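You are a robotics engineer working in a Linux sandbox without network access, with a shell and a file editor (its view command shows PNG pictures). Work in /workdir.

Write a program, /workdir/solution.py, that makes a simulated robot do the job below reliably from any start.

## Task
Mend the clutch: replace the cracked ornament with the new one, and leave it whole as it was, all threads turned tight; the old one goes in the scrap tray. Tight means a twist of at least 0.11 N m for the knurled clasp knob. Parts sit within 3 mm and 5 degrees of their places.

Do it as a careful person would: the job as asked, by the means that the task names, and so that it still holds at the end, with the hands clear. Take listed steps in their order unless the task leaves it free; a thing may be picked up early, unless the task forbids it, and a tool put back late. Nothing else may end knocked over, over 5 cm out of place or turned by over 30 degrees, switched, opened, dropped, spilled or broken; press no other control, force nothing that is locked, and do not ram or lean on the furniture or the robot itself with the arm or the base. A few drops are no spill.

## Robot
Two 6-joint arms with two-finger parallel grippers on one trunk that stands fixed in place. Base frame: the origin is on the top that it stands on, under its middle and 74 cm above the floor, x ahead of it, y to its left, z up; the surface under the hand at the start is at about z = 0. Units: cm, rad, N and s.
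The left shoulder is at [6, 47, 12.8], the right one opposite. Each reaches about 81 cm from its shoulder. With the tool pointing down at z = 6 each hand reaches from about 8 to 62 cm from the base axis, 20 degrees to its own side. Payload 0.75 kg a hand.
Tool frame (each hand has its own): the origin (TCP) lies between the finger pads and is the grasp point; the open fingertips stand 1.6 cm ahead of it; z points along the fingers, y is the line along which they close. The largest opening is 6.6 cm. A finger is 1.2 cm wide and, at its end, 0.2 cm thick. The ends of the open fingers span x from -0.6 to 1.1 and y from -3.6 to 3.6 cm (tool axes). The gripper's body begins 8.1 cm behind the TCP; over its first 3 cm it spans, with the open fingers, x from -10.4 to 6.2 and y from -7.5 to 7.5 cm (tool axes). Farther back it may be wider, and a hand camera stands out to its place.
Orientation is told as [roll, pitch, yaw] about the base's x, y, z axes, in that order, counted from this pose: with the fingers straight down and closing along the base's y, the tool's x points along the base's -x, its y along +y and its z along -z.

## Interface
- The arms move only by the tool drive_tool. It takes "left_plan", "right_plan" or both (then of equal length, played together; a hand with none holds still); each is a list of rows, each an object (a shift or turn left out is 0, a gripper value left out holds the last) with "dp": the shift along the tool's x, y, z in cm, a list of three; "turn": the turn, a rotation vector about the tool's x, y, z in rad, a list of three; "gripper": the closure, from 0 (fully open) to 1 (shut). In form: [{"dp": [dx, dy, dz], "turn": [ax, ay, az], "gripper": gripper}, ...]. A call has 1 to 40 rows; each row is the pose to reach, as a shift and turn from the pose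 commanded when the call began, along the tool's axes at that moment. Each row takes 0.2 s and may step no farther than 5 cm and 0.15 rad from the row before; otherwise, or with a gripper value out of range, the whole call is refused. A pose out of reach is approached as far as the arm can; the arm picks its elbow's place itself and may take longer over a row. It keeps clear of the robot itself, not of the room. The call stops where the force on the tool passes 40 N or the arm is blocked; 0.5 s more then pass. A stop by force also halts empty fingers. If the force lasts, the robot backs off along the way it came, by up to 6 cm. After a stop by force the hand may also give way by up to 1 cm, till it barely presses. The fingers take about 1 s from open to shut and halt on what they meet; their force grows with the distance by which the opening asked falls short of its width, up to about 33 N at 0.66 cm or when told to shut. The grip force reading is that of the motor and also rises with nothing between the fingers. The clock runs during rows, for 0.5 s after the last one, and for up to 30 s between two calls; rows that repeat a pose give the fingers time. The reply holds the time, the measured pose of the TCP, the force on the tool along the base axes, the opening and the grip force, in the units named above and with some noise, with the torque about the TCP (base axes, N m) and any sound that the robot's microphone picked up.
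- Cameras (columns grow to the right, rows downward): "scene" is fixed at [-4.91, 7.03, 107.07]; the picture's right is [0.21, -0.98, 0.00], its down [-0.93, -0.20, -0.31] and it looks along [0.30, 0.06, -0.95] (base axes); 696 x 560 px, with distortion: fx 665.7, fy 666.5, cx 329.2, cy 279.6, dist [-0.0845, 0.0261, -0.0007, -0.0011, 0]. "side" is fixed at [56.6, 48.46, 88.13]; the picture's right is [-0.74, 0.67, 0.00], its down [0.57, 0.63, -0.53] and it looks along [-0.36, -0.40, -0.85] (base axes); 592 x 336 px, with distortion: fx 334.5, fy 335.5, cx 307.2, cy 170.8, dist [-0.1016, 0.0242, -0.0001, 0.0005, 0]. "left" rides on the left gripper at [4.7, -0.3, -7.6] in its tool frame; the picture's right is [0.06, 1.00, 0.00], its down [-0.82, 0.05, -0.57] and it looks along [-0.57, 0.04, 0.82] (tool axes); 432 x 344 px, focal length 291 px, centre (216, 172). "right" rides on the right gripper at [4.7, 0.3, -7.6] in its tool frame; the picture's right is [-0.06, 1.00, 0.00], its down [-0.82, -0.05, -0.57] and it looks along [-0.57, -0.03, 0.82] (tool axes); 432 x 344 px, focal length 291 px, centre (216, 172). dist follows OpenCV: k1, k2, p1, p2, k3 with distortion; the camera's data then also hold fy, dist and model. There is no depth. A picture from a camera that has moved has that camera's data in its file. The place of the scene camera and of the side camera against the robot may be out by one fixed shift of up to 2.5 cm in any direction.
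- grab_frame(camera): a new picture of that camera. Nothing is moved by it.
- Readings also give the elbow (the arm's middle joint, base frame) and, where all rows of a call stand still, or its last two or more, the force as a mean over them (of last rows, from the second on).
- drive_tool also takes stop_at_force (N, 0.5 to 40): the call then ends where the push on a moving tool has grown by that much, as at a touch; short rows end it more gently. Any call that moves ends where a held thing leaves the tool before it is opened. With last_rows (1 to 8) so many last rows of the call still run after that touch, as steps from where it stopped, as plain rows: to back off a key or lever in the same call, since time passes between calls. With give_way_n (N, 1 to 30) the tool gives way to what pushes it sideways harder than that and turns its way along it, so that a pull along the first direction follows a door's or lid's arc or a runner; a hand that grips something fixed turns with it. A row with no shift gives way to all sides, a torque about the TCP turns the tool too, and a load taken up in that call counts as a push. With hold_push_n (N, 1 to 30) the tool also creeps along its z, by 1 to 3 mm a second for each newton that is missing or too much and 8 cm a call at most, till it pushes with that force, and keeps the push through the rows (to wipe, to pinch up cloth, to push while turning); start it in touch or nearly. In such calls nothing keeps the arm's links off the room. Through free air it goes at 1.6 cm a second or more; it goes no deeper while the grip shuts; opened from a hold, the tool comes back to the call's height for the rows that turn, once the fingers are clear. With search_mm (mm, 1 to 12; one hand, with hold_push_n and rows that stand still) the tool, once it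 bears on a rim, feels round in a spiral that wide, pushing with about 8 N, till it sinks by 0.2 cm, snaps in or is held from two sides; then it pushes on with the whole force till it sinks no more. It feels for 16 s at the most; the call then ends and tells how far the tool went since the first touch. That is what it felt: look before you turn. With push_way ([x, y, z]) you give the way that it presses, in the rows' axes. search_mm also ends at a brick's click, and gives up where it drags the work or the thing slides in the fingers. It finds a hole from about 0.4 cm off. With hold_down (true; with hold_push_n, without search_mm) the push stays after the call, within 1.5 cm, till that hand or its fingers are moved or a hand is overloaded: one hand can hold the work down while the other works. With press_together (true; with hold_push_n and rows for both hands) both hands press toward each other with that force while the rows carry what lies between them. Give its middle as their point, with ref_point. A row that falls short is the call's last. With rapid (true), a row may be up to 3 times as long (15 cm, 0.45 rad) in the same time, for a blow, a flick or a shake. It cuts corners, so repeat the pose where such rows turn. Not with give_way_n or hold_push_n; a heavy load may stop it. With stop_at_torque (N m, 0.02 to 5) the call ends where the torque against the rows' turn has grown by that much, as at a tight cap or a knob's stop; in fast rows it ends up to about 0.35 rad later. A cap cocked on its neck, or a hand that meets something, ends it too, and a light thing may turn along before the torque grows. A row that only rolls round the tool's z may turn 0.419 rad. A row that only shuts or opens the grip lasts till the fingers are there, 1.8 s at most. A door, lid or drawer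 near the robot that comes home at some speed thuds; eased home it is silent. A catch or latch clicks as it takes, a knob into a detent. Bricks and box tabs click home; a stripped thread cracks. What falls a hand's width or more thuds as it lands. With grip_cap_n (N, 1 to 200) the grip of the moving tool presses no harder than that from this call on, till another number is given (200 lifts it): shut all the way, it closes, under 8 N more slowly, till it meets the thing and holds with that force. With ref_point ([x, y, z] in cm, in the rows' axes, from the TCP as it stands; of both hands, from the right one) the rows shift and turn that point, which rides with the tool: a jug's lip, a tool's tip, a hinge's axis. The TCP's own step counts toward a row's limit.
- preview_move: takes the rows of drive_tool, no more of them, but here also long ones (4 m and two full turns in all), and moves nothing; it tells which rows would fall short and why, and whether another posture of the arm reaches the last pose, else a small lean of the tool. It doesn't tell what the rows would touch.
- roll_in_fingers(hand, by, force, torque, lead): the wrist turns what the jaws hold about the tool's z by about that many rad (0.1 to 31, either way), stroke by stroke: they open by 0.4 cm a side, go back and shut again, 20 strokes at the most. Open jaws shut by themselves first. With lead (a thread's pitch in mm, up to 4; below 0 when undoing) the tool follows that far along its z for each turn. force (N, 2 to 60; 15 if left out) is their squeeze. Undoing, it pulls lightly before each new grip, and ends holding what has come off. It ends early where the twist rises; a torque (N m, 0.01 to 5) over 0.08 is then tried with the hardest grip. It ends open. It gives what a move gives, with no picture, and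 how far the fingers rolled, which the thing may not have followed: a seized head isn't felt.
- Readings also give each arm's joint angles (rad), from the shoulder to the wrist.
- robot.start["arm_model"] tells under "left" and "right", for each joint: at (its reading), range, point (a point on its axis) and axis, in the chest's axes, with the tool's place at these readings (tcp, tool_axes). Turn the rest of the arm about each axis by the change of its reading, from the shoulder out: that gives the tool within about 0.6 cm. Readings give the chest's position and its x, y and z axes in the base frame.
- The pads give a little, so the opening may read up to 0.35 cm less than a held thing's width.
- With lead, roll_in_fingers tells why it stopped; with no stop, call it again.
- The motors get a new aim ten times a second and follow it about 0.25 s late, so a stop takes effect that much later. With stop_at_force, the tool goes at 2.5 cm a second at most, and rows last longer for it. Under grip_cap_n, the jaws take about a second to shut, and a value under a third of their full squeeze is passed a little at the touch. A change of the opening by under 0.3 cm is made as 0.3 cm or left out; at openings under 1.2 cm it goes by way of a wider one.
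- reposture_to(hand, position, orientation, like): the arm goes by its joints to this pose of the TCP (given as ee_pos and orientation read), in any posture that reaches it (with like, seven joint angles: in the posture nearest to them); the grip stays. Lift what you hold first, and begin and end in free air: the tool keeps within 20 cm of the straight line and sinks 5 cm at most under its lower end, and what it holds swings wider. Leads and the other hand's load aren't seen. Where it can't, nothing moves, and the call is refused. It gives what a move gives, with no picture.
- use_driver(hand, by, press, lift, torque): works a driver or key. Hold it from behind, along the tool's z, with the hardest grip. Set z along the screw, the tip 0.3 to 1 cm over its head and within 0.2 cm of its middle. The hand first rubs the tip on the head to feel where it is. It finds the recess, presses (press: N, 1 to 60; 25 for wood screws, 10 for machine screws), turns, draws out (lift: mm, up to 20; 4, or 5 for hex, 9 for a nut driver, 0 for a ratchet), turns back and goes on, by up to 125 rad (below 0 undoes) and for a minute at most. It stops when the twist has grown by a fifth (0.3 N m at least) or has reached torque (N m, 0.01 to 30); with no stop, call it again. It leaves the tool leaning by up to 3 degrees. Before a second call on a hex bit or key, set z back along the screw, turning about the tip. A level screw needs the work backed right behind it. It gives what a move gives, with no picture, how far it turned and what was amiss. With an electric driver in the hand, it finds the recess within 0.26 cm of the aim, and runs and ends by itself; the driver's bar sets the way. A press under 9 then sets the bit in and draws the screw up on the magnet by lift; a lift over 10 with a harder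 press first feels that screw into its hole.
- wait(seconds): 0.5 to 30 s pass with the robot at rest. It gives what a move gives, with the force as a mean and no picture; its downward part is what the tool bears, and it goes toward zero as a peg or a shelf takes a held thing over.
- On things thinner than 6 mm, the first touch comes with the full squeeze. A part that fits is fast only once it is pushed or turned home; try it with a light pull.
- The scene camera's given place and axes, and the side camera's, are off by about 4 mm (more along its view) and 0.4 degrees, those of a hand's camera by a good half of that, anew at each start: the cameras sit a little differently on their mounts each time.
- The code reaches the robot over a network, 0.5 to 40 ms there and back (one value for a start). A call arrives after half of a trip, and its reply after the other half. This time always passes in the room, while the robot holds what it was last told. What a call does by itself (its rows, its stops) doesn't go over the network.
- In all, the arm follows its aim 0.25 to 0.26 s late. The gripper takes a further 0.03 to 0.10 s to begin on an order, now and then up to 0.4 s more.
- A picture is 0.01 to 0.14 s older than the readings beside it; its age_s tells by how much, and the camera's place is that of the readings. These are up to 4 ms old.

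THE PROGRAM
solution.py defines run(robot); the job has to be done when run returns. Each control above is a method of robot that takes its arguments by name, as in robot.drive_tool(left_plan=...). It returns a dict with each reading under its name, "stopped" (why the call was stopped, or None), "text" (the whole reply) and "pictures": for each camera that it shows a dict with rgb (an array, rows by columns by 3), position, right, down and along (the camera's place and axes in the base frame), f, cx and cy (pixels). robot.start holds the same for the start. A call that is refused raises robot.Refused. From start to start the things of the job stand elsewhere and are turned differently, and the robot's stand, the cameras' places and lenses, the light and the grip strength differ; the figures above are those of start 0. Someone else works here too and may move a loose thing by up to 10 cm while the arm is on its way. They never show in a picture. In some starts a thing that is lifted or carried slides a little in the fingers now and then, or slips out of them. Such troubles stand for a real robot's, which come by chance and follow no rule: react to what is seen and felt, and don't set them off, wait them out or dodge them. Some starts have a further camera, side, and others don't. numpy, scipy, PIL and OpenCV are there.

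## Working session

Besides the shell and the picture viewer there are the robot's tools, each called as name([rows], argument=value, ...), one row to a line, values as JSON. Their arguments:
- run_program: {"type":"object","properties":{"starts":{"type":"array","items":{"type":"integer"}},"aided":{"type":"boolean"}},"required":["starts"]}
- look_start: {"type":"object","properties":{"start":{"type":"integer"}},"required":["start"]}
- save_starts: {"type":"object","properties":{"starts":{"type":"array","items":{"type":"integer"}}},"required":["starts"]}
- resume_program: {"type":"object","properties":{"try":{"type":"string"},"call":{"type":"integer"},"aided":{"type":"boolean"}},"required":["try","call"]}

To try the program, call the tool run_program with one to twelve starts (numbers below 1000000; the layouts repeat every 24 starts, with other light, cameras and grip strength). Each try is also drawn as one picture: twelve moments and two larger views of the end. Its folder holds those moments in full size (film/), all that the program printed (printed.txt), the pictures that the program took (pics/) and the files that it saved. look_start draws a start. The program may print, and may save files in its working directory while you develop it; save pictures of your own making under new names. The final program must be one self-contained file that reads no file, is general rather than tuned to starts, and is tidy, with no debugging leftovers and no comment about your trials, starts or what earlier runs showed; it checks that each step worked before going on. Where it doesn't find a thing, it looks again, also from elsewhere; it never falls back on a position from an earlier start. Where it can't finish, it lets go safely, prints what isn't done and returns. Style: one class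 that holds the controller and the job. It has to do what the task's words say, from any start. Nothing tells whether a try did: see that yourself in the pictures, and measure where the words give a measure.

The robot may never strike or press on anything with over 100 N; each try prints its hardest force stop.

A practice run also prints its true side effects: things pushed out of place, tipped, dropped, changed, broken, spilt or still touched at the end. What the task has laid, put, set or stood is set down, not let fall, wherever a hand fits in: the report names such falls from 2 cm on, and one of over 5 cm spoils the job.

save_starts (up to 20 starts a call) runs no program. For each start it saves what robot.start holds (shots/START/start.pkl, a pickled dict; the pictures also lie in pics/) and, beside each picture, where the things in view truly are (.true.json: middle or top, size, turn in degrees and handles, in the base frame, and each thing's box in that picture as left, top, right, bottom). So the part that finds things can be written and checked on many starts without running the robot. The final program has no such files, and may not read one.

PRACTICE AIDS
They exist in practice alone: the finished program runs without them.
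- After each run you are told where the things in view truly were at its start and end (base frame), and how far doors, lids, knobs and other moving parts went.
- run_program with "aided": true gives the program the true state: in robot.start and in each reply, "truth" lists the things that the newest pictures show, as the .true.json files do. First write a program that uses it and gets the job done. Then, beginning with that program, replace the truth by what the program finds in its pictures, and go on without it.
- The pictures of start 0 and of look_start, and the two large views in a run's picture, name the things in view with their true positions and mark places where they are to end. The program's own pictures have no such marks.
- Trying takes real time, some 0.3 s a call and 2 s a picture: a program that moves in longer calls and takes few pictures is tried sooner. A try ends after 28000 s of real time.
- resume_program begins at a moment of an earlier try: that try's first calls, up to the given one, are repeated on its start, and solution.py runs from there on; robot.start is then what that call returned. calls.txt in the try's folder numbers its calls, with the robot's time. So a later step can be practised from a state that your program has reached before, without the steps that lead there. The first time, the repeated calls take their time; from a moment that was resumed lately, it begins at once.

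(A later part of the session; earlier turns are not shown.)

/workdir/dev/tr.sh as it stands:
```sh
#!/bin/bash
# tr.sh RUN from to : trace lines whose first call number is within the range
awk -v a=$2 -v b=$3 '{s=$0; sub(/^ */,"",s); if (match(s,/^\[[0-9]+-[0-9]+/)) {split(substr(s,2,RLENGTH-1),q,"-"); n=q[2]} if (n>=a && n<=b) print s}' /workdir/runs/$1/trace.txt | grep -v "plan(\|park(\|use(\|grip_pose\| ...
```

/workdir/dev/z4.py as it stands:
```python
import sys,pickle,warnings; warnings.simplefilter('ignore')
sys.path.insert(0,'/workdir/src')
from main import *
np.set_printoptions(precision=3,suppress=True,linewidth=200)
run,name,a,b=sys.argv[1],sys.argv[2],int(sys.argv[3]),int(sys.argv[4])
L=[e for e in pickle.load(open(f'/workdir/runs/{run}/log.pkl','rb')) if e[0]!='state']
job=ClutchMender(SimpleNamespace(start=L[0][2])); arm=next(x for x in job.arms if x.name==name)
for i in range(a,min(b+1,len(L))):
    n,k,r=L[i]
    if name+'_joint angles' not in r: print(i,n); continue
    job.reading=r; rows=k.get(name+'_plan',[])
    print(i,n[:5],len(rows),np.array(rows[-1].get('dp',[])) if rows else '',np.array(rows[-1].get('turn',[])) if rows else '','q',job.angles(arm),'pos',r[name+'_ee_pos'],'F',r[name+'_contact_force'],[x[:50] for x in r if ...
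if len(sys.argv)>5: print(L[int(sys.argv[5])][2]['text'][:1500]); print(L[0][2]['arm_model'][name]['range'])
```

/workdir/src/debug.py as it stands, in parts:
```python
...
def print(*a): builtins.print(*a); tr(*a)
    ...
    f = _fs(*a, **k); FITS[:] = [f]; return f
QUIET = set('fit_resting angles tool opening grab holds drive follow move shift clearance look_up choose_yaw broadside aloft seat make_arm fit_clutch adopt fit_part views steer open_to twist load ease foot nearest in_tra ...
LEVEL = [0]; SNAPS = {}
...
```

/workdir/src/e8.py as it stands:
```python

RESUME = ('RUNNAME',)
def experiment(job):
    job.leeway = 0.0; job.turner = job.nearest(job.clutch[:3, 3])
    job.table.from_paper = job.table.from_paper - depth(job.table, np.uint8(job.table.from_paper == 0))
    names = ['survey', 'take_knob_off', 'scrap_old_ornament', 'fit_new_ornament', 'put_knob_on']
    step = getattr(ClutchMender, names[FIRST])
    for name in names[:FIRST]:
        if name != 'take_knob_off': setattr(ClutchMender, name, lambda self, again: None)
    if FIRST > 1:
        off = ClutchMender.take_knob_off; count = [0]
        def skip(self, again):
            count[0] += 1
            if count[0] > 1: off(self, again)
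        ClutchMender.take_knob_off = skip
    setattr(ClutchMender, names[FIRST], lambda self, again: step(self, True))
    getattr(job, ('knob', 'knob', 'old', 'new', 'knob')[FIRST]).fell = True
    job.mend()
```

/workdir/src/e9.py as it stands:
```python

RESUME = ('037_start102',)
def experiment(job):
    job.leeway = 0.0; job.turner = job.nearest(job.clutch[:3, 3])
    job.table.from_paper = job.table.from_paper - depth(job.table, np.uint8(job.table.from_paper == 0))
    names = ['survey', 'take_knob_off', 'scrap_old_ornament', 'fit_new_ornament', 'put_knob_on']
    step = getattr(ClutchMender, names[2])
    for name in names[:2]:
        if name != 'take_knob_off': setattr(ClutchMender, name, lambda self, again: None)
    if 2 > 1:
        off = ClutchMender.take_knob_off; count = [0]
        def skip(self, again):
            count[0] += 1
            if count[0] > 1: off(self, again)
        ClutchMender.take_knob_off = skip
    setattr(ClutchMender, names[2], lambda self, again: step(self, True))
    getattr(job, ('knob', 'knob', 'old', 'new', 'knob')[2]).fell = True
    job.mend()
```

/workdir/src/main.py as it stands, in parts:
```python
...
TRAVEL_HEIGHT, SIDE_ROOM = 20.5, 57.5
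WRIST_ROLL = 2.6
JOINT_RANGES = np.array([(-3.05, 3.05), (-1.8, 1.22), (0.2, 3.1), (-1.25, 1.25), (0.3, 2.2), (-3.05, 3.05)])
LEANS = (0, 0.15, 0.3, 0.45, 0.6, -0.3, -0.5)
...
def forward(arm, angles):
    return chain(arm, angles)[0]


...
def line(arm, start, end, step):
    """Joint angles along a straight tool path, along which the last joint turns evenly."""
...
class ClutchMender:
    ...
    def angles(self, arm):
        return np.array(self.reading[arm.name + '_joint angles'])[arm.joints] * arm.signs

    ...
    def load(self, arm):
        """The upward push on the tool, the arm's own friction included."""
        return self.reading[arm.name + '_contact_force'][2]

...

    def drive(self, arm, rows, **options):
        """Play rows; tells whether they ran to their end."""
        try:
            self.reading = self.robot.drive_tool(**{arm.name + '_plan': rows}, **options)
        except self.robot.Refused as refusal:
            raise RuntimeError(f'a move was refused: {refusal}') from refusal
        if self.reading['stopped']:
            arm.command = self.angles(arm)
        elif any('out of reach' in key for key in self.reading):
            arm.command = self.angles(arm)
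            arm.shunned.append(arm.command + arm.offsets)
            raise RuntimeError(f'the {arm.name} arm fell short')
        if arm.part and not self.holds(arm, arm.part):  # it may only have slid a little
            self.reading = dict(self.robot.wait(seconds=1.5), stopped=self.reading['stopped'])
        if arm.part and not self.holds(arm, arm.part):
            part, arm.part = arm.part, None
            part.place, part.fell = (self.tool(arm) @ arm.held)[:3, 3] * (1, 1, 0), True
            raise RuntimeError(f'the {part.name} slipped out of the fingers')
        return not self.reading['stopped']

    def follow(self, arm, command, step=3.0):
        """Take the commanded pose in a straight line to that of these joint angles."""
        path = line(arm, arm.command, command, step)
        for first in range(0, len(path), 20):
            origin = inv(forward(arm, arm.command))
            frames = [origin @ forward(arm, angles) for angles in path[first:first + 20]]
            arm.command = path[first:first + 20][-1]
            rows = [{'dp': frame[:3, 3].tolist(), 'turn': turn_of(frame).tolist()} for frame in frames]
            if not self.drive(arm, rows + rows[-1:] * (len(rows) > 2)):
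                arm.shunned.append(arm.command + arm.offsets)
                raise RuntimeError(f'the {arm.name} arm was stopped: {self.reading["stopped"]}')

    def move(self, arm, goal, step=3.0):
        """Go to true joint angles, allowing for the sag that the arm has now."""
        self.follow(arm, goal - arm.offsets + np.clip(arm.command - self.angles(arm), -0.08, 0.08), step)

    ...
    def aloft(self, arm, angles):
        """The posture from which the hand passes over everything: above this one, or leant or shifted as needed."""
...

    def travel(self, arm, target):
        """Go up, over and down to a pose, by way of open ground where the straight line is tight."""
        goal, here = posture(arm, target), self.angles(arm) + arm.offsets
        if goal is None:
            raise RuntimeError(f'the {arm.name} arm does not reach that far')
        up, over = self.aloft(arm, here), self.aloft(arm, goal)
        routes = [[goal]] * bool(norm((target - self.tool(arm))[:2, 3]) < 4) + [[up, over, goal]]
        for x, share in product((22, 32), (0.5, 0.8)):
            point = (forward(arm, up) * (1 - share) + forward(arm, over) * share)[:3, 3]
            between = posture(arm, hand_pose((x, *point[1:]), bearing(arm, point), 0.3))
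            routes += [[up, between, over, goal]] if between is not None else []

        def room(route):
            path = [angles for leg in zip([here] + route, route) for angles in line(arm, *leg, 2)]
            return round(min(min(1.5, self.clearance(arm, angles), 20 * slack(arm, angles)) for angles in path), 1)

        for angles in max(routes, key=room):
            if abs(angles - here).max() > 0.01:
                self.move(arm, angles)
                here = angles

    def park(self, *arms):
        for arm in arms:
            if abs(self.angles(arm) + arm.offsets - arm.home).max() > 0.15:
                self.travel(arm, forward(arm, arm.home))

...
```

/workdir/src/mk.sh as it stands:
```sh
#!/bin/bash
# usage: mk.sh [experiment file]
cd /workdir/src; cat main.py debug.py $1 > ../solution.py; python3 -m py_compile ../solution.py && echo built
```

```bash
cd /workdir; sed -i 's/job.clutch,job.tray,job.table=old\[.clutch.\],old\[.tray.\],old\[.table.\]/&\n    if job.table.from_paper.min()>=0: job.table.from_paper=job.table.from_paper-depth(job.table,np.uint8(job.table.from_paper==0))/' dev/f2.py; python3 dev/f2.py > /tmp/before.txt; cat > /tmp/ed.py <<'E'
p='/workdir/src/main.py'; s=open(p).read()
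def rep(a,b):
    global s
    assert s.count(a)==1,(s.count(a),a); s=s.replace(a,b)
rep("(-1.8, 1.22), (0.2, 3.1),","(-1.8, 1.22), (0.45, 3.1),")
rep("WRIST_ROLL = 2.6\n","WRIST_ROLL, STRAIGHT_ELBOW = 2.6, 0.2\n")
rep('''    def drive(self, arm, rows, **options):
        """Play rows; tells whether they ran to their end."""
        try:
            self.reading = self.robot.drive_tool(**{arm.name + '_plan': rows}, **options)
        except self.robot.Refused as refusal:
            raise RuntimeError(f'a move was refused: {refusal}') from refusal
''','''    def order(self, control, **arguments):
        try:
            self.reading = control(**arguments)
        except self.robot.Refused as refusal:
            raise RuntimeError(f'a move was refused: {refusal}') from refusal

    def drive(self, arm, rows, **options):
        """Play rows; tells whether they ran to their end."""
        self.order(self.robot.drive_tool, **{arm.name + '_plan': rows}, **options)
''')
rep('''    def travel(self, arm, target):
        """Go up, over and down to a pose, by way of open ground where the straight line is tight."""
''','''    def bend_elbow(self, arm):
        """Raise an arm whose elbow has gone past straight; only a move by the joints leads back from there."""
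        goal = self.aloft(arm, self.angles(arm) + (0, -0.3, 0.6, 0, -0.3, 0))
        frame, like = forward(arm, goal), np.zeros(7)
        like[arm.joints] = goal * arm.signs
        orientation = Rotation.from_matrix(frame[:3, :3] * (-1, 1, -1)).as_euler('xyz')
        self.order(self.robot.reposture_to, hand=arm.name, position=frame[:3, 3].tolist(),
                   orientation=orientation.tolist(), like=like.tolist())
        arm.command = self.angles(arm) if self.reading['stopped'] else goal

    def travel(self, arm, target):
        """Go up, over and down to a pose, by way of open ground where the straight line is tight."""
        if self.angles(arm)[2] < STRAIGHT_ELBOW:
            self.bend_elbow(arm)
''')
open(p,'w').write(s)
E
python3 /tmp/ed.py; sed -i "s/QUIET = set('/QUIET = set('order /" src/debug.py; python3 dev/f2.py > /tmp/after.txt; cat /tmp/after.txt; echo; diff /tmp/before.txt /tmp/after.txt | grep '^<'
```

```text
 0 tray [29.6 29.1] new [36.8 -8.2] [('left', 0), ('left', 0.3)] elbow 53.8 gap 1.1 free []
 1 tray [21.4 25.6] new [ 25.2 -13.5] [('left', 0), ('right', 0)] elbow 55.2 gap 1.3 old []
 2 tray [29.4 32.7] new [40.6 -8. ] [('left', 0), ('right', 0)] elbow 51.9 gap 1.3 old []
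 3 tray [22.9 28.3] new [38.7  0.3] [('left', 0), ('left', 0)] elbow 55.5 gap 1.3 old []
 4 tray [34.8 26.7] new [43.3 -4.9] [('left', 0), ('left', 0.3)] elbow 51.6 gap 1.3 old []
 5 tray [24.3 33.1] new [ 27.6 -13.5] [('left', 0), ('right', 0.3)] elbow 55.4 gap 1.3 old []
 6 tray [18.9 25.2] new [ 16.6 -20.5] [('left', 0), ('right', 0)] elbow 54.9 gap 1.3 old []
 7 tray [ 19.6 -12.8] new [27.1 11.7] [('left', -0.3), ('left', 0)] elbow 52.6 gap 1.1 old []
 8 tray [40.3 22.5] new [ 20.5 -18.1] [('left', 0.3), ('right', 0)] elbow 52.5 gap 1.1 old []
 9 tray [39.1 32.7] new [18.8 -4.8] [('left', 0), ('left', 0)] elbow 50.6 gap 1.3 old []
10 tray [24.7 35.6] new [43.3  0.7] [('left', 0), ('left', 0.15)] elbow 54.9 gap 1.3 old []
11 tray [22.8 34.2] new [ 30.8 -15.4] [('left', 0), ('left', 0.45)] elbow 55.0 gap 1.3 old []
12 tray [21.8 21.4] new [ 15.7 -19. ] [('left', 0), ('right', 0)] elbow 54.7 gap 1.3 old []
13 tray [40.1 16.6] new [  6.4 -16.5] [('left', 0.45), ('right', 0)] elbow 55.1 gap 1.0 old []
14 tray [23.4 34.4] new [17.5 -3. ] [('left', 0), ('right', 0)] elbow 54.7 gap 1.3 old []
15 tray [ 17.9 -19. ] new [24.2 23.3] [('left', 0.6), ('left', 0)] elbow 52.8 gap 0.9 old []
16 tray [21.7 23.1] new [ 33.  -17.1] [('left', 0.15), ('right', 0)] elbow 53.9 gap 1.2 old []
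17 tray [  2.7 -13.1] new [21.2  8.9] [('right', 0.3), ('left', 0)] elbow 55.0 gap 1.1 old []
18 tray [40.5 17. ] new [ 33.5 -11.4] [('left', 0), ('right', 0)] elbow 51.5 gap 1.3 old []
19 tray [37.  30.4] new [ 18.3 -28.3] [('left', 0.15), ('right', 0)] elbow 53.3 gap 1.2 old []
20 tray [41.5 32.1] new [ 27.2 -21.2] [('left', 0), ('right', 0.3)] elbow 50.3 gap 1.3 old []
21 tray [38.1 21.1] new [ 22.1 -19.7] [('left', 0), ('right', 0)] elbow 50.7 gap 1.3 old []
22 tray [31.8 27. ] new [35.2 -7.8] [('left', 0.3), ('right', 0)] elbow 52.1 gap 1.1 old []
23 tray [30.5 29.6] new [40.5 -1.1] [('left', 0), ('right', 0)] elbow 50.8 gap 1.3 old []

<  5 tray [24.3 33.1] new [ 27.6 -13.5] [('left', 0), ('left', 0.3)] elbow 55.4 gap 1.3 old []
<  7 tray [ 19.6 -12.8] new [27.1 11.7] [('left', 0.15), ('left', 0)] elbow 53.2 gap 1.2 old []
< 15 tray [ 17.9 -19. ] new [24.2 23.3] [('left', 0.45), ('left', 0)] elbow 54.2 gap 1.0 old []
```

```bash
cd /workdir; python3 dev/f2.py x | sed 's/.*elbow/elbow/' | cut -c1-250 | sort | uniq -c | sort -rn | head -24; cat dev/g2.py | head -40
```

```text
     11 elbow 55.5 gap 1.3 old []
      3 elbow 55.6 gap 1.3 old []
      3 elbow 55.5 gap 1.1 old []
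      2 elbow 55.5 gap 1.2 old []
      1 elbow 57.3 gap 0.2 look(8, 27) []
      1 elbow 55.9 gap 1.3 old []
      1 elbow 55.6 gap 0.9 old []
      1 elbow 55.5 gap 1.1 free []
      1 elbow 55.5 gap 1.0 old []
import sys,pickle,warnings; warnings.simplefilter('ignore')
sys.path.insert(0,'/workdir/src')
from main import *
job=ClutchMender.__new__(ClutchMender); vars(job).update(pickle.load(open(f'/workdir/runs/{sys.argv[1]}/job.pkl','rb')))
job.travel=lambda arm,t: job.aloft(arm,posture(arm,t))
part=getattr(job,sys.argv[2]); p=part.place if len(sys.argv)<4 else np.array(eval(sys.argv[3]),float); part.place=p
print(p)
for arm in job.arms:
    for lean in LEANS+(0.75,-0.5): print(arm.name,lean,np.round(job.choose_yaw(arm,p,lean,part.grip,4.5),2),end='; ')
    print()
    for d,steep in ((20,False),(14,True)):
        try: job.face(arm,p,d,0,steep); print('look ok')
        except RuntimeError as e: print(e)
```

```bash
cd /workdir; cp src/main.py src/main_v17.py; sed 's/RUNNAME/046_start149/; s/FIRST/3/g' src/e8.py | grep -v "from_paper\|\.fell = True" > src/e9.py; cat src/e9.py; src/mk.sh e9.py; tail -2 runs/046_start149/calls.txt | cut -c1-150
```

```text
RESUME = ('046_start149',)
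def experiment(job):
    job.leeway = 0.0; job.turner = job.nearest(job.clutch[:3, 3])
    names = ['survey', 'take_knob_off', 'scrap_old_ornament', 'fit_new_ornament', 'put_knob_on']
    step = getattr(ClutchMender, names[3])
    for name in names[:3]:
        if name != 'take_knob_off': setattr(ClutchMender, name, lambda self, again: None)
    if 3 > 1:
        off = ClutchMender.take_knob_off; count = [0]
        def skip(self, again):
            count[0] += 1
            if count[0] > 1: off(self, again)
        ClutchMender.take_knob_off = skip
    setattr(ClutchMender, names[3], lambda self, again: step(self, True))
    job.mend()
built
258 284.4 s drive_tool
259 285.1 s drive_tool
```

resume_program(try="046_start149", call=259, aided=true)

```text
start 149: the program ran to its end; ended at 328 s after 63 calls; force stops 1, the hardest at 40 N; side effects: none; picture: runs/047_start149/film.png
truly, at the start (base frame, cm): ornament middle [27.6, -13.5, 1.0], turned -17.0 degrees; knurled clasp knob middle [24.0, 5.0, 15.1], turned -90.0 degrees; cracked ornament middle [24.0, 5.0, 13.1], turned -90.0 degrees; scrap tray top [23.8, 33.3, 0.4], turned -110.0 degrees; scrap tray middle [23.8, 33.3, 1.3], turned -110.0 degrees; box clutch middle [24.0, 5.0, 8.0], turned -90.0 degrees; leaflet middle [63.5, 8.8, 13.3], turned -97.0 degrees; ribbon reel middle [70.8, 50.0, 1.3], turned -40.0 degrees
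truly, at the end (base frame, cm): ornament middle [27.6, -13.5, 1.0], turned -17.0 degrees; knurled clasp knob middle [13.0, 5.1, 1.0], turned 90.0 degrees; cracked ornament middle [24.6, 33.1, 1.4], turned -129.0 degrees; scrap tray top [23.8, 33.3, 0.4], turned -110.0 degrees; box clutch middle [23.9, 5.1, 8.0], turned -90.0 degrees; leaflet middle [63.5, 8.8, 13.3], turned -97.0 degrees; repair ticket middle [60.4, -28.0, 3.1], turned -90.0 degrees; scrap tray middle [23.8, 33.3, 1.3], turned -110.0 degrees
      !! 3 reposture_to stopped (left hand): the force on the tool passed its limit at 40 N (the readings are from after the stop); the commanded pose is now the measured one []
Could not fit the new ornament: the left arm cannot rise here.
the left arm cannot rise here.
Could not fit the new ornament: the left arm cannot rise here.
the left arm cannot rise here.
Could not fit the new ornament: the left arm cannot rise here.
the left arm cannot rise here.
Could not fit the new ornament: the left arm cannot rise here.
the left arm cannot rise here.
Could not fit the new ornament: the left arm cannot rise here.
the left arm cannot rise here.
Could not fit the new ornament: the left arm cannot rise here.
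the left arm cannot rise here.
Could not fit the new ornament: the left arm cannot rise here.
the left arm cannot rise here.
Could not fit the new ornament: the left arm cannot rise here.
the left arm cannot rise here.
Could not fit the new ornament: the left arm cannot rise here.
the left arm cannot rise here.
Could not fit the new ornament: the left arm cannot rise here.
the left arm cannot rise here.
the left arm cannot rise here.
Not done: fit the new ornament; screw the knob on tight.
real 30 cpu 4 sim 327.8
```

```bash
cd /workdir; python3 dev/z4.py 047_start149 left 1 8 3 | cut -c1-330 | head -32; python3 - <<'E'
import pickle
L=[e for e in pickle.load(open('/workdir/runs/047_start149/log.pkl','rb')) if e[0]!='state']
print(L[3][1])
E
head -20 runs/047_start149/trace.txt | cut -c1-200
```

```text
1 drive 1 [] [] q [ 1.216  1.255  0.03   0.054  1.702 -0.044] pos [26.6, -11.74, 5.25] F [0.3, -1.6, 1.2] ['left_mean force', 'right_mean force'] 
2 grab_frame
3 repos 0   q [ 1.216  1.203  0.04   0.042  1.693 -0.019] pos [26.95, -12.0, 8.12] F [-3.1, 8.4, -4.6] ['stops so far', 'stopped (left hand)'] stopped (left hand): the force on the tool passed its limit at 40 N (the readings are from after the stop); the commanded pose is now the measured one
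4 drive 1 [] [] q [ 1.215  1.204  0.052  0.042  1.688 -0.019] pos [27.01, -11.98, 7.74] F [-3.7, 8.3, -4.6] ['left_mean force', 'right_mean force', 'stops so far'] 
5 repos 0   q [ 1.215  1.047  0.038  0.03   1.731 -0.003] pos [26.99, -11.2, 17.66] F [0.8, -1.1, -3.1] ['stops so far'] 
6 drive 0   q [ 1.215  1.047  0.038  0.03   1.731 -0.003] pos [26.99, -11.2, 17.69] F [1.0, -1.1, -3.1] ['left_mean force', 'right_mean force', 'stops so far'] 
7 drive 1 [] [] q [ 1.215  1.047  0.037  0.03   1.731 -0.003] pos [26.99, -11.2, 17.74] F [0.8, -0.6, -2.8] ['left_mean force', 'right_mean force', 'stops so far'] 
8 grab_frame
time: 287.5
left_ee_pos: [26.95, -12.0, 8.12]
left_orientation: [-0.036, -0.206, -1.241]
left_contact_force: [-3.1, 8.4, -4.6]
left_moment: [0.1, 0.01, 0.05]
left_opening: 6.54
left_grasp_force: 0.1
left_joint angles: [1.216, 1.203, 0.0, 0.04, 0.042, 1.693, -0.019]
left_elbow: [16.5, 18.71, 18.0]
right_ee_pos: [27.86, -45.04, 27.95]
right_orientation: [0.002, 0.0, 0.002]
right_contact_force: [-0.1, -0.1, 0.0]
right_moment: [0.01, 0.01, 0.01]
right_opening: 6.61
right_grasp_force: 0.1
right_joint angles: [0.087, -0.445, 0.0, 1.833, 0.002, 1.756, 0.086]
right_elbow: [-1.5, -47.69, 42.42]
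chest position: [-0.01, -0.0, 12.79]
chest axes: [[1.0, 0.0, 0.0], [0.0, 1.0, 0.0], [0.0, 0.0, 1.0]]
stops so far: 1, the hardest at 40 N
stopped (left hand): the force on the tool passed its limit at 40 N (the readings are from after the stop); the commanded pose is now the measured one
[[-3.05433, 3.05433], [-1.81514, 1.22173], [0.0, 0.0], [0.03491, 3.10669], [-3.05433, 3.05433], [-1.8326, 2.19911], [-3.05433, 3.05433]]
{'hand': 'left', 'position': [26.19339985567433, -10.585486462383967, 20.75636186967986], 'orientation': [-0.02420906230643649, -0.47127638328464805, -1.2386666976721838], 'like': [1.2231835267574593, 0.6243329396858444, 0.0, 0.7823030795660436, 0.03279639170771459, 1.2649895412891499, -0.024430420186397312]}
      [1-0 t0] park(right) -> None
        [2-2 t286] fit_fingers(left,..) -> {miss=.. hits=68 share=1.00}
      !! 3 reposture_to stopped (left hand): the force on the tool passed its limit at 40 N (the readings are from after the stop); the commanded pose is now the measured one []
            [3-3 t288] bend_elbow(left) -> None
          [3-3 t288] travel(left,T[21.06 12.07 25.85]z[ 0. -0.]) -> RAISED
        [3-3 t288] face(left,[24.58  5.55 12.45],24,0) -> RAISED
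      [1-3 t288] calibrate(left) -> RAISED dq [ 0.03  0.08  0.14 -2.51 -0.48  3.37] floor 0.26
    [1-3 t288] use(left) -> RAISED
  [1-3 t288] fit_new_ornament(True) -> RAISED
Could not fit the new ornament: the left arm cannot rise here.
        [5-5 t290] bend_elbow(left) -> None
      [5-5 t290] travel(left,T[28.   45.12 28.  ]z[ 0. -0.]) -> RAISED
    [5-5 t290] park(left) -> RAISED
the left arm cannot rise here.
    [7-6 t290] park(right) -> None
  [4-6 t290] let_go() -> None
      [7-6 t290] park(right) -> None
        [8-8 t291] fit_fingers(left,..) -> {miss=.. hits=68 share=1.00}
            [9-9 t292] bend_elbow(left) -> None
          [9-9 t292] travel(left,T[21.06 12.08 25.84]z[ 0. -0.]) -> RAISED
```

View /workdir/runs/047_start149/film.png

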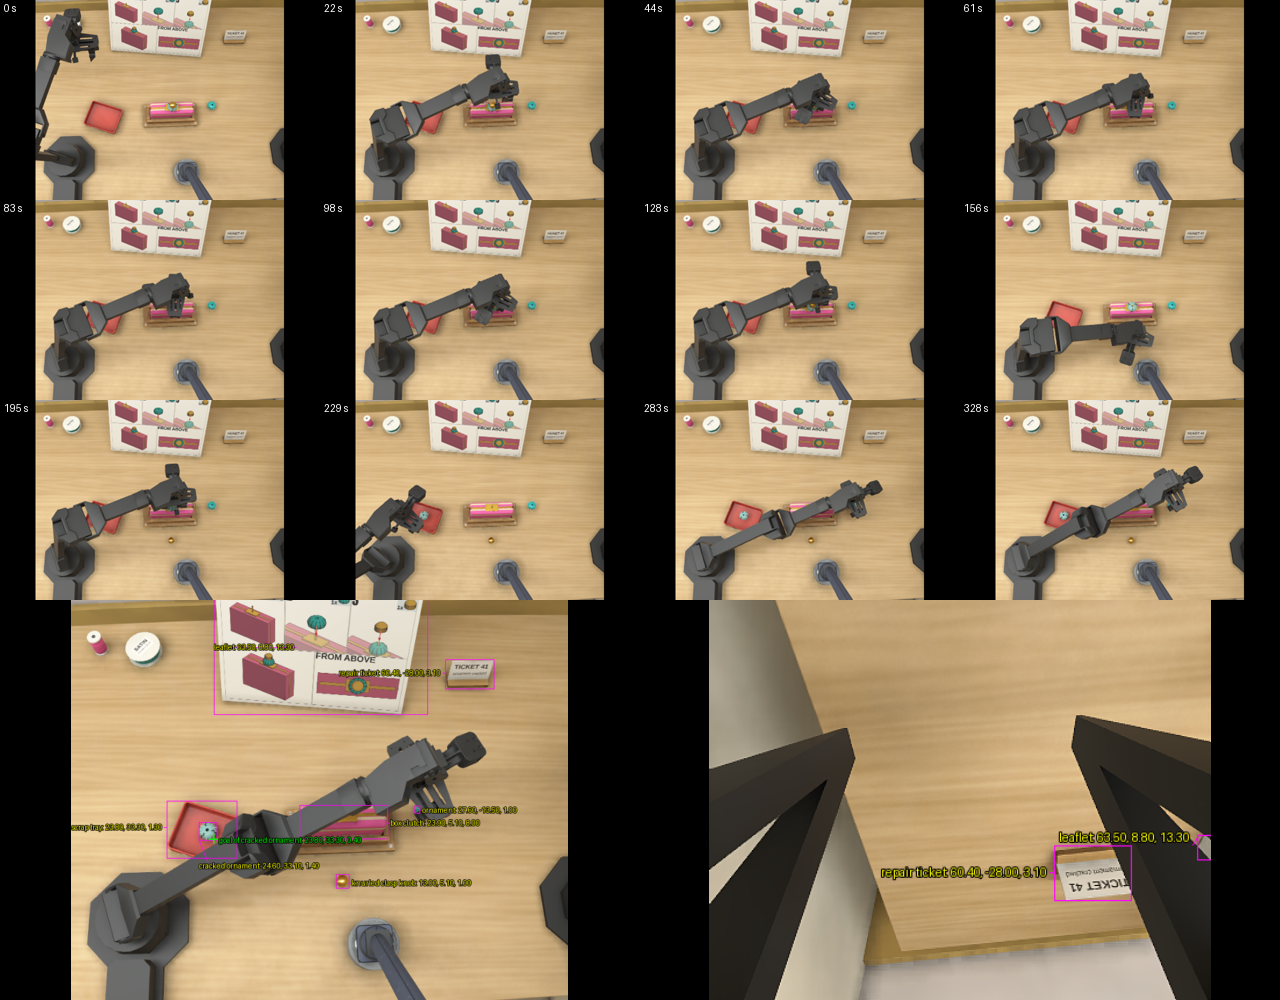

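```bash
cd /workdir; python3 - <<'E'
import pickle,numpy as np
np.set_printoptions(precision=2,suppress=True,linewidth=200)
L=[e for e in pickle.load(open('/workdir/runs/047_start149/log.pkl','rb')) if e[0]!='state']
for i,e in enumerate(L):
    if e[0]=='reposture_to' and i<25: print(i,np.array(e[1]['position']),np.array(e[1]['orientation']),np.array(e[1]['like']),'->',e[2]['left_ee_pos'],e[2]['left_orientation'],e[2]['left_joint angles'],e[2]['time'])
print(L[5][2]['text'][-600:])
E
```

```text
3 [ 26.19 -10.59  20.76] [-0.02 -0.47 -1.24] [ 1.22  0.62  0.    0.78  0.03  1.26 -0.02] -> [26.95, -12.0, 8.12] [-0.036, -0.206, -1.241] [1.216, 1.203, 0.0, 0.04, 0.042, 1.693, -0.019] 287.5
5 [ 26.53 -10.64  20.76] [-0.03 -0.42 -1.22] [ 1.22  0.7   0.    0.63  0.03  1.39 -0.  ] -> [26.99, -11.2, 17.66] [-0.026, -0.324, -1.222] [1.215, 1.047, 0.0, 0.038, 0.03, 1.731, -0.003] 289.7
9 [ 26.56 -10.06  20.76] [-0.03 -0.38 -1.21] [1.22 0.72 0.   0.59 0.03 1.45 0.  ] -> [26.83, -10.58, 17.89] [-0.026, -0.3, -1.218] [1.215, 1.042, 0.0, 0.037, 0.026, 1.765, 0.002] 292.2
11 [26.4  -9.41 20.76] [-0.03 -0.36 -1.21] [1.22 0.7  0.   0.61 0.02 1.47 0.  ] -> [26.66, -10.0, 17.94] [-0.025, -0.272, -1.215] [1.215, 1.038, 0.0, 0.037, 0.024, 1.796, 0.005] 293.7
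15 [26.22 -8.81 20.76] [-0.02 -0.34 -1.21] [1.22 0.69 0.   0.62 0.02 1.49 0.01] -> [26.5, -9.48, 18.09] [-0.023, -0.251, -1.212] [1.215, 1.035, 0.0, 0.035, 0.023, 1.822, 0.009] 296.1
17 [26.07 -8.34 20.76] [-0.03 -0.32 -1.2 ] [1.22 0.68 0.   0.64 0.02 1.5  0.01] -> [26.33, -8.92, 18.15] [-0.021, -0.225, -1.208] [1.215, 1.031, 0.0, 0.035, 0.021, 1.852, 0.012] 297.6
21 [25.95 -7.78 20.76] [-0.02 -0.3  -1.2 ] [1.22 0.67 0.   0.65 0.02 1.52 0.01] -> [26.22, -8.52, 18.19] [-0.021, -0.206, -1.204] [1.215, 1.03, 0.0, 0.033, 0.019, 1.873, 0.016] 300.1
23 [25.8  -7.4  20.76] [-0.02 -0.28 -1.2 ] [1.22 0.67 0.   0.65 0.02 1.54 0.02] -> [26.05, -8.16, 18.27] [-0.021, -0.189, -1.202] [1.215, 1.028, 0.0, 0.033, 0.019, 1.894, 0.019] 301.6
ment: [-0.07, -0.01, -0.13]
left_opening: 6.54
left_grasp_force: 0.0
left_joint angles: [1.215, 1.047, 0.0, 0.038, 0.03, 1.731, -0.003]
left_elbow: [16.09, 19.82, 22.61]
right_ee_pos: [27.87, -45.04, 27.95]
right_orientation: [0.002, 0.0, 0.002]
right_contact_force: [0.4, -1.2, 0.2]
right_moment: [0.0, 0.0, -0.03]
right_opening: 6.61
right_grasp_force: 0.1
right_joint angles: [0.087, -0.445, 0.0, 1.833, 0.002, 1.756, 0.086]
right_elbow: [-1.5, -47.69, 42.42]
chest position: [-0.01, -0.0, 12.79]
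chest axes: [[1.0, 0.0, 0.0], [0.0, 1.0, 0.0], [0.0, 0.0, 1.0]]
stops so far: 1, the hardest at 40 N
```

```bash
cd /workdir; cat > src/e10.py <<'E'

RESUME = ('046_start149',)
def experiment(job):
    arm = job.arms[0]
    def show(tag): print(tag, job.angles(arm), job.reading['left_ee_pos'], job.reading['stopped'], job.reading['time'])
    def repost(goal, use_like=True):
        frame, like = forward(arm, goal), np.zeros(7)
        like[arm.joints] = goal * arm.signs
        o = Rotation.from_matrix(frame[:3, :3] * (-1, 1, -1)).as_euler('xyz')
        try: job.order(job.robot.reposture_to, hand=arm.name, position=frame[:3, 3].tolist(), orientation=o.tolist(), **(dict(like=like.tolist()) if use_like else {}))
        except RuntimeError as e: print(e)
        arm.command = job.angles(arm)
    job.reading = job.robot.wait(seconds=0.5); arm.command = job.angles(arm); show('start')
    for k in range(6):
        try: job.follow(arm, arm.command - (0, 0.06, -0.01, 0, 0, 0))
        except RuntimeError as e: print(e)
        show('swing')
    for goal in ([1.2, 0.3, 1.0, 0, 1.4, 0], [0.8, -0.1, 1.5, 0, 1.5, 0]):
        repost(np.array(goal)); show('repost')
        if job.angles(arm)[2] > 0.3: return
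E
src/mk.sh e10.py
```

```text
built
```

resume_program(try="046_start149", call=259, aided=true)

```text
start 149: the program ran to its end; ended at 295 s after 9 calls; force stops 0; side effects: none; picture: runs/048_start149/film.png
truly, at the start (base frame, cm): ornament middle [27.6, -13.5, 1.0], turned -17.0 degrees; knurled clasp knob middle [24.0, 5.0, 15.1], turned -90.0 degrees; cracked ornament middle [24.0, 5.0, 13.1], turned -90.0 degrees; scrap tray top [23.8, 33.3, 0.4], turned -110.0 degrees; scrap tray middle [23.8, 33.3, 1.3], turned -110.0 degrees; box clutch middle [24.0, 5.0, 8.0], turned -90.0 degrees; leaflet middle [63.5, 8.8, 13.3], turned -97.0 degrees; ribbon reel middle [70.8, 50.0, 1.3], turned -40.0 degrees
truly, at the end (base frame, cm): ornament middle [27.6, -13.5, 1.0], turned -17.0 degrees; knurled clasp knob middle [13.0, 5.1, 1.0], turned 90.0 degrees; cracked ornament middle [24.6, 33.1, 1.4], turned -129.0 degrees; scrap tray top [23.8, 33.3, 0.4], turned -110.0 degrees; box clutch middle [23.9, 5.1, 8.0], turned -90.0 degrees; leaflet middle [63.5, 8.8, 13.3], turned -97.0 degrees; scrap tray middle [23.8, 33.3, 1.3], turned -110.0 degrees
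start [ 1.22  1.25  0.03  0.05  1.7  -0.04] [26.6, -11.74, 5.25] None 286.2
swing [ 1.22  1.25  0.03  0.05  1.68 -0.06] [26.87, -12.05, 5.28] None 287.1
swing [ 1.21  1.25  0.03  0.08  1.63 -0.08] [27.13, -13.03, 5.54] None 288.0
      !! 4 drive_tool stopped in row 2 (left hand): the arm was blocked; the commanded pose is now the measured one []
the left arm was stopped: stopped in row 2 (left hand): the arm was blocked; the commanded pose is now the measured one
swing [ 1.18  1.26  0.04  0.16  1.58 -0.11] [27.86, -13.6, 5.34] stopped in row 2 (left hand): the arm was blocked; the commanded pose is now the measured one 289.4
      !! 5 drive_tool None [('left hand out of reach, approached as far as the arm can', 'row 1 (row 1: joint 2, 3 at its end (1 is at the shoulder); short by 1.4 cm and 0.017 rad)')]
the left arm fell short
swing [ 1.18  1.25  0.04  0.16  1.58 -0.11] [27.87, -13.6, 5.39] None 290.1
swing [ 1.18  1.17  0.1   0.16  1.56 -0.11] [28.0, -13.84, 8.98] None 291.1
swing [ 1.18  1.1   0.15  0.16  1.54 -0.11] [28.02, -14.0, 12.3] None 292.1
repost [ 1.19  0.96  0.04  0.07  1.82 -0.04] [27.14, -8.58, 22.7] None 293.6
repost [ 0.81  0.76  0.04  0.    2.21 -0.01] [39.99, 11.53, 31.48] None 294.9
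real 6 cpu 0 sim 294.9
```

```bash
cd /workdir; cp src/main_v16.py src/main.py; cat > /tmp/ed.py <<'E'
p='/workdir/src/main.py'; s=open(p).read()
def rep(a,b):
    global s
    assert s.count(a)==1,(s.count(a),a); s=s.replace(a,b)
rep("(-1.8, 1.22), (0.2, 3.1),","(-1.8, 1.22), (0.45, 3.1),")
rep("WRIST_ROLL = 2.6\n","WRIST_ROLL, STRAIGHT_ELBOW = 2.6, 0.2\n")
rep('''        path = line(arm, arm.command, command, step)
        for first in range(0, len(path), 20):
''','''        self.play(arm, line(arm, arm.command, command, step))

    def play(self, arm, path):
        """Take the commanded pose through those of a list of joint angles."""
        for first in range(0, len(path), 20):
''')
rep('''    def travel(self, arm, target):
        """Go up, over and down to a pose, by way of open ground where the straight line is tight."""
''','''    def bend_elbow(self, arm):
        """Get back an elbow that has gone past straight: it bends the right way as the stretched arm swings down."""
        here = self.angles(arm)
        top = np.r_[here[0], min(here[1], 0.55), STRAIGHT_ELBOW, here[3:]]
        swing = np.linspace(top, top + (0, 0.05, 0.4, 0, 0, 0), 8)
        self.play(arm, [*np.linspace(here, top, 12), *swing])

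    def travel(self, arm, target):
        """Go up, over and down to a pose, by way of open ground where the straight line is tight."""
        if self.angles(arm)[2] < STRAIGHT_ELBOW:
            self.bend_elbow(arm)
''')
open(p,'w').write(s)
E
python3 /tmp/ed.py; sed -i "s/QUIET = set('order /QUIET = set('play /" src/debug.py; sed -i 's/    job.mend()/    job.reading = job.robot.wait(seconds=0.5)\n    job.mend()/' src/e9.py; src/mk.sh e9.py
```

```text
built
```

resume_program(try="046_start149", call=259, aided=true)

```text
start 149: the program ran to its end; ended at 869 s after 418 calls; force stops 0; side effects: none; picture: runs/049_start149/film.png
truly, at the start (base frame, cm): ornament middle [27.6, -13.5, 1.0], turned -17.0 degrees; knurled clasp knob middle [24.0, 5.0, 15.1], turned -90.0 degrees; cracked ornament middle [24.0, 5.0, 13.1], turned -90.0 degrees; scrap tray top [23.8, 33.3, 0.4], turned -110.0 degrees; scrap tray middle [23.8, 33.3, 1.3], turned -110.0 degrees; box clutch middle [24.0, 5.0, 8.0], turned -90.0 degrees; leaflet middle [63.5, 8.8, 13.3], turned -97.0 degrees; ribbon reel middle [70.8, 50.0, 1.3], turned -40.0 degrees
truly, at the end (base frame, cm): ornament middle [24.0, 5.0, 13.1], turned -60.0 degrees; knurled clasp knob middle [24.0, 4.9, 15.1], turned -108.0 degrees; cracked ornament middle [24.6, 33.1, 1.4], turned -129.0 degrees; scrap tray top [23.8, 33.3, 0.4], turned -110.0 degrees; scrap tray middle [23.8, 33.3, 1.3], turned -110.0 degrees; box clutch middle [24.0, 4.9, 8.0], turned -91.0 degrees
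      !! 4 drive_tool None [('left hand out of reach, approached as far as the arm can', 'row 5 (row 5: the arm is stretched; short by 1.3 cm and 0.017 rad)')]
Could not fit the new ornament: the left arm fell short.
the left arm cannot rise here.
Could not fit the new ornament: the left arm cannot rise here.
Could not screw the knob on tight: the knob is not where it was.
      !! 148 drive_tool stopped in row 4 (left hand): the held thing left the tool; the commanded pose is now the measured one []
Could not screw the knob on tight: the knob slipped out of the fingers.
      !! 172 drive_tool None [('left hand out of reach, approached as far as the arm can', "row 1 (row 1: the arm would meet the robot's body; short by 2.2 cm and 0.017 rad)")]
Could not screw the knob on tight: the left arm fell short.
      !! 204 drive_tool None [('left hand out of reach, approached as far as the arm can', "row 1 (row 1: the arm would meet the robot's body; short by 1.7 cm and 0.0 rad)")]
Could not screw the knob on tight: the left arm fell short.
      [390-411 t859] tighten(left) -> 0.22
The clutch is mended.
real 477 cpu 44 sim 868.6
```

```bash
cd /workdir; python3 dev/z4.py 049_start149 left 1 16 | cut -c1-250; dev/tr.sh 049_start149 1 20 200; echo ......; dev/tr.sh 049_start149 140 235 220 | grep -v "watch_"
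```

```text
1 wait 0   q [ 1.216  1.255  0.03   0.054  1.702 -0.044] pos [26.6, -11.74, 5.25] F [0.3, -1.6, 1.2] ['left_mean force', 'right_mean force'] 
2 drive 1 [] [] q [ 1.216  1.255  0.03   0.054  1.702 -0.044] pos [26.6, -11.74, 5.25] F [0.8, -2.3, 0.4] ['left_mean force', 'right_mean force'] 
3 grab_frame
4 drive 21 [  2.284  -1.751 -24.204] [-0.019 -0.008 -0.014] q [ 1.215  1.021  0.152  0.038  1.67  -0.047] pos [26.98, -11.58, 15.88] F [0.0, 0.9, -3.6] ['left hand out of reach, approached as far as the a'] 
5 drive 1 [] [] q [ 1.215  1.023  0.152  0.038  1.674 -0.047] pos [26.95, -11.53, 15.89] F [0.7, -0.5, -3.4] ['left_mean force', 'right_mean force'] 
6 drive 21 [  3.871  -0.63  -11.532] [ 0.002  0.031 -0.001] q [ 1.218  0.859  0.033  0.04   1.995 -0.047] pos [24.23, -4.85, 27.46] F [0.5, -5.4, 6.2] [] 
7 drive 0   q [ 1.218  0.859  0.033  0.042  1.995 -0.047] pos [24.24, -4.85, 27.46] F [1.7, -5.1, 6.0] ['left_mean force', 'right_mean force'] 
8 drive 1 [] [] q [ 1.218  0.859  0.033  0.042  1.995 -0.047] pos [24.24, -4.85, 27.46] F [2.1, -5.5, 5.2] ['left_mean force', 'right_mean force'] 
9 grab_frame
10 drive 21 [ 6.287 -0.51  -1.018] [0.019 0.321 0.004] q [ 1.218  0.852  0.033  0.047  2.213 -0.044] pos [22.74, -0.74, 27.1] F [2.8, -5.7, 7.5] [] 
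11 drive 1 [] [] q [ 1.218  0.852  0.033  0.047  2.213 -0.044] pos [22.74, -0.75, 27.1] F [3.3, -6.7, 6.3] ['left_mean force', 'right_mean force'] 
12 drive 21 [ 4.312 -0.28  -0.475] [ 0.014  0.218 -0.   ] q [ 1.223  0.548  0.641  0.04   2.19  -0.054] pos [20.33, 5.54, 27.07] F [2.9, -4.2, 3.9] [] 
13 drive 1 [-0.09  -0.103 -0.086] [-0.003 -0.127 -0.003] q [ 1.222  0.445  0.829  0.044  2.004 -0.052] pos [20.37, 5.1, 26.32] F [4.9, -11.4, 5.9] [] 
14 drive 15 [35.564 18.621  1.818] [ 0.09  -0.171 -1.216] q [ 0.014 -0.429  1.824  0.087  1.765 -0.031] pos [28.09, 44.97, 27.95] F [2.6, -1.6, -0.1] [] 
15 drive 0   q [ 0.014 -0.429  1.824  0.087  1.765 -0.031] pos [28.09, 44.97, 27.95] F [2.9, -1.4, 0.0] ['left_mean force', 'right_mean force'] 
16 drive 1 [] [] q [ 0.014 -0.429  1.824  0.087  1.765 -0.031] pos [28.09, 44.97, 27.95] F [1.5, -0.2, 1.2] ['left_mean force', 'right_mean force'] 
[3-3 t287] fit_fingers(left,..) -> {miss=.. hits=68 share=1.00}
!! 4 drive_tool None [('left hand out of reach, approached as far as the arm can', 'row 5 (row 5: the arm is stretched; short by 1.3 cm and 0.017 rad)')]
[4-4 t289] bend_elbow(left) -> RAISED
[2-4 t289] calibrate(left) -> RAISED dq [ 0.03  0.08  0.14 -2.51 -0.48  3.37] floor 0.26
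[2-4 t289] fit_new_ornament(True) -> RAISED
Could not fit the new ornament: the left arm fell short.
[6-6 t294] bend_elbow(left)
the left arm cannot rise here.
[5-7 t295] let_go()
[9-9 t296] fit_fingers(left,..) -> {miss=.. hits=68 share=1.00}
[10-10 t301] bend_elbow(left)
[8-10 t301] calibrate(left) -> RAISED dq [ 0.03  0.08  0.14 -2.51 -0.48  3.37] floor 0.26
[8-10 t301] fit_new_ornament(True) -> RAISED
Could not fit the new ornament: the left arm cannot rise here.
[12-12 t306] bend_elbow(left)
[11-15 t311] let_go()
[17-17 t312] fit_fingers(left,..) -> {miss=.. hits=67 share=0.99}
[19-20 t316] first_sight(left,..) -> True hits 175 share 0.98 clutch T[25.06  5.27 12.51]z[ 0. -0.]
......
[139-140 t468] settle(left,T[8.71 8.06 3.58]z[0. 0.]) miss [ 0.04 -0.01 -0.12] [-0.26  0.37 -0.35]
[141-143 t470] slide(left,[0.1  0.   0.85],T[8.62 8.03 1.73]z[0. 0.],0,0.12,0.40) -> True
[144-144 t470] stays(left,knob) -> True hits 52 share 0.65 rest [8.64 8.08 1.55] axis [0. 0. 1.] TRUE [8.1, 8.0, 1.0] tilt 0
[134-144 t470] reach_table(left,knob,T[8.93 8.2  1.89]z[0. 0.]) -> True
[145-145 t471] grasp(left,knob,T[8.64 8.08 1.55]z[0. 0.]) TRUE [8.1, 8.0, 1.0] tilt 0 undone 44.3 tw 0.00 open 2.32 F [0.0, -0.8, 5.8] M [0.02, 0.01, 0.0]
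[126-147 t473] pick_up(left,knob,0) -> True
[126-147 t473] fetch(knob,[24.74  5.67 15.5 ],[left],[0]) -> {arm=left lean=0 yaws=[0.31,0.05]}
!! 148 drive_tool stopped in row 4 (left hand): the held thing left the tool; the commanded pose is now the measured one []
[148-149 t477] offer(left,0.05,0) -> RAISED
[148-149 t477] start_thread(left,0.05) -> RAISED
[120-149 t477] put_knob_on(True) -> RAISED
Could not screw the knob on tight: the knob slipped out of the fingers.
[150-154 t487] let_go()
[155-158 t493] height_on_stud(left,knob) hits 179 share 0.97
[161-161 t497] search(knob,1.00,[8.68 8.93 0.  ],..) -> [ 1.25 10.59  1.  ]
[159-161 t497] find(knob)
[163-169 t512] spot(left,knob) -> True hits 69 share 0.86 rest [ 0.87 10.    1.37] axis [-0. -0.  1.] TRUE [0.2, 10.1, 1.0] tilt 0
!! 172 drive_tool None [('left hand out of reach, approached as far as the arm can', "row 1 (row 1: the arm would meet the robot's body; short by 2.2 cm and 0.017 rad)")]
[170-172 t519] reach_table(left,knob,T[0.8  9.92 2.22]z[-0. -0.]) -> RAISED
[162-172 t519] pick_up(left,knob,0) -> RAISED
[162-172 t519] fetch(knob,[24.83  5.7  15.48],[left],[0]) -> RAISED
[155-172 t519] put_knob_on(True) -> RAISED
Could not screw the knob on tight: the left arm fell short.
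[173-175 t525] let_go()
[177-177 t526] fit_fingers(left,..) -> {miss=.. hits=67 share=0.99}
[179-180 t529] first_sight(left,..) -> True hits 175 share 0.98 clutch T[25.25  5.46 12.5 ]z[ 0. -0.]
[176-184 t537] calibrate(left) dq [-0.05  0.24 -0.3  -2.75 -0.27  3.65] floor 0.35
[185-188 t543] height_on_stud(left,knob) hits 177 share 0.97
[191-191 t547] search(knob,1.00,[ 0.87 10.    1.37],..) -> [ 1.25 10.59  1.  ]
[189-191 t547] find(knob)
[193-201 t569] spot(left,knob) -> True hits 65 share 0.81 rest [0.89 9.91 1.28] axis [ 0. -0.  1.] TRUE [0.2, 10.1, 1.0] tilt 0
!! 204 drive_tool None [('left hand out of reach, approached as far as the arm can', "row 1 (row 1: the arm would meet the robot's body; short by 1.7 cm and 0.0 rad)")]
[202-204 t575] reach_table(left,knob,T[0.83 9.84 2.13]z[-0. -0.]) -> RAISED
[192-204 t575] pick_up(left,knob,0) -> RAISED
[192-204 t575] fetch(knob,[24.9   5.61 15.46],[left],[0]) -> RAISED
[176-204 t575] put_knob_on(True) -> RAISED
Could not screw the knob on tight: the left arm fell short.
[205-207 t582] let_go()
[208-211 t588] height_on_stud(left,knob) hits 179 share 0.97
[214-214 t592] search(knob,1.00,[0.89 9.91 1.28],..) -> [ 1.25 10.6   1.  ]
[212-214 t592] find(knob)
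[216-224 t612] spot(left,knob) -> True hits 77 share 0.96 rest [ 0.91 10.06  1.03] axis [-0. -0.  1.] TRUE [0.2, 10.1, 1.0] tilt 0
[215-224 t612] pick_up(left,knob,0) -> False
[226-235 t634] spot(left,knob) -> True hits 75 share 0.94 rest [0.85 9.88 1.25] axis [ 0. -0.  1.] TRUE [0.2, 10.1, 1.0] tilt 0
```

```bash
cd /workdir; cat > /tmp/ed.py <<'E'
p='/workdir/src/main.py'; s=open(p).read()
def rep(a,b):
    global s
    assert s.count(a)==1,(s.count(a),a); s=s.replace(a,b)
rep('''        """Get back an elbow that has gone past straight: it bends the right way as the stretched arm swings down."""
        here = self.angles(arm)
        top = np.r_[here[0], min(here[1], 0.55), STRAIGHT_ELBOW, here[3:]]
        swing = np.linspace(top, top + (0, 0.05, 0.4, 0, 0, 0), 8)
        self.play(arm, [*np.linspace(here, top, 12), *swing])
''','''        """Get back an elbow that has gone past straight: with the wrist at its end, it can only bend the right way."""
        here = self.angles(arm)
        top, bent = (np.r_[here[0], 0.55, elbow, here[3], JOINT_RANGES[4, 1], here[5]] for elbow in (0.1, 0.65))
        self.play(arm, [*np.linspace(here, top, 20), *np.linspace(top, bent, 10)])
''')
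open(p,'w').write(s)
E
python3 /tmp/ed.py; cat > src/e10.py <<'E'

RESUME = ('046_start149',)
def experiment(job):
    job.reading = job.robot.wait(seconds=0.5)
    def show(tag): print(tag, job.angles(arm), job.reading[arm.name + '_ee_pos'], job.reading['stopped'], job.reading['time'])
    def attempt(tag, f):
        try: f()
        except RuntimeError as e: print(e)
        show(tag)
    for k in range(4):
        arm = job.arms[k % 2]
        if k:
            w = (1.2, -1.2)[k % 2] * arm.signs[0] * job.arms[0].signs[0]
            attempt('out', lambda: job.move(arm, np.array([w, 0.7, 0.6, 0, 1.4, 0])))
            for j in range(4):
                if job.angles(arm)[2] > 0.2: attempt('flip', lambda: job.play(arm, [*np.linspace(job.angles(arm), [w, 0.8, 0.2, 0, 1.3, 0], 10), *np.linspace([w, 0.8, 0.2, 0, 1.3, 0], [w, 0.75, 0.03, 0, 1.3, 0], 5)]))
        for j in range(3):
            if job.angles(arm)[2] < 0.2: attempt('bend', lambda: job.bend_elbow(arm))
        attempt('park', lambda: job.park(arm))
E
src/mk.sh e10.py
```

```text
built
```

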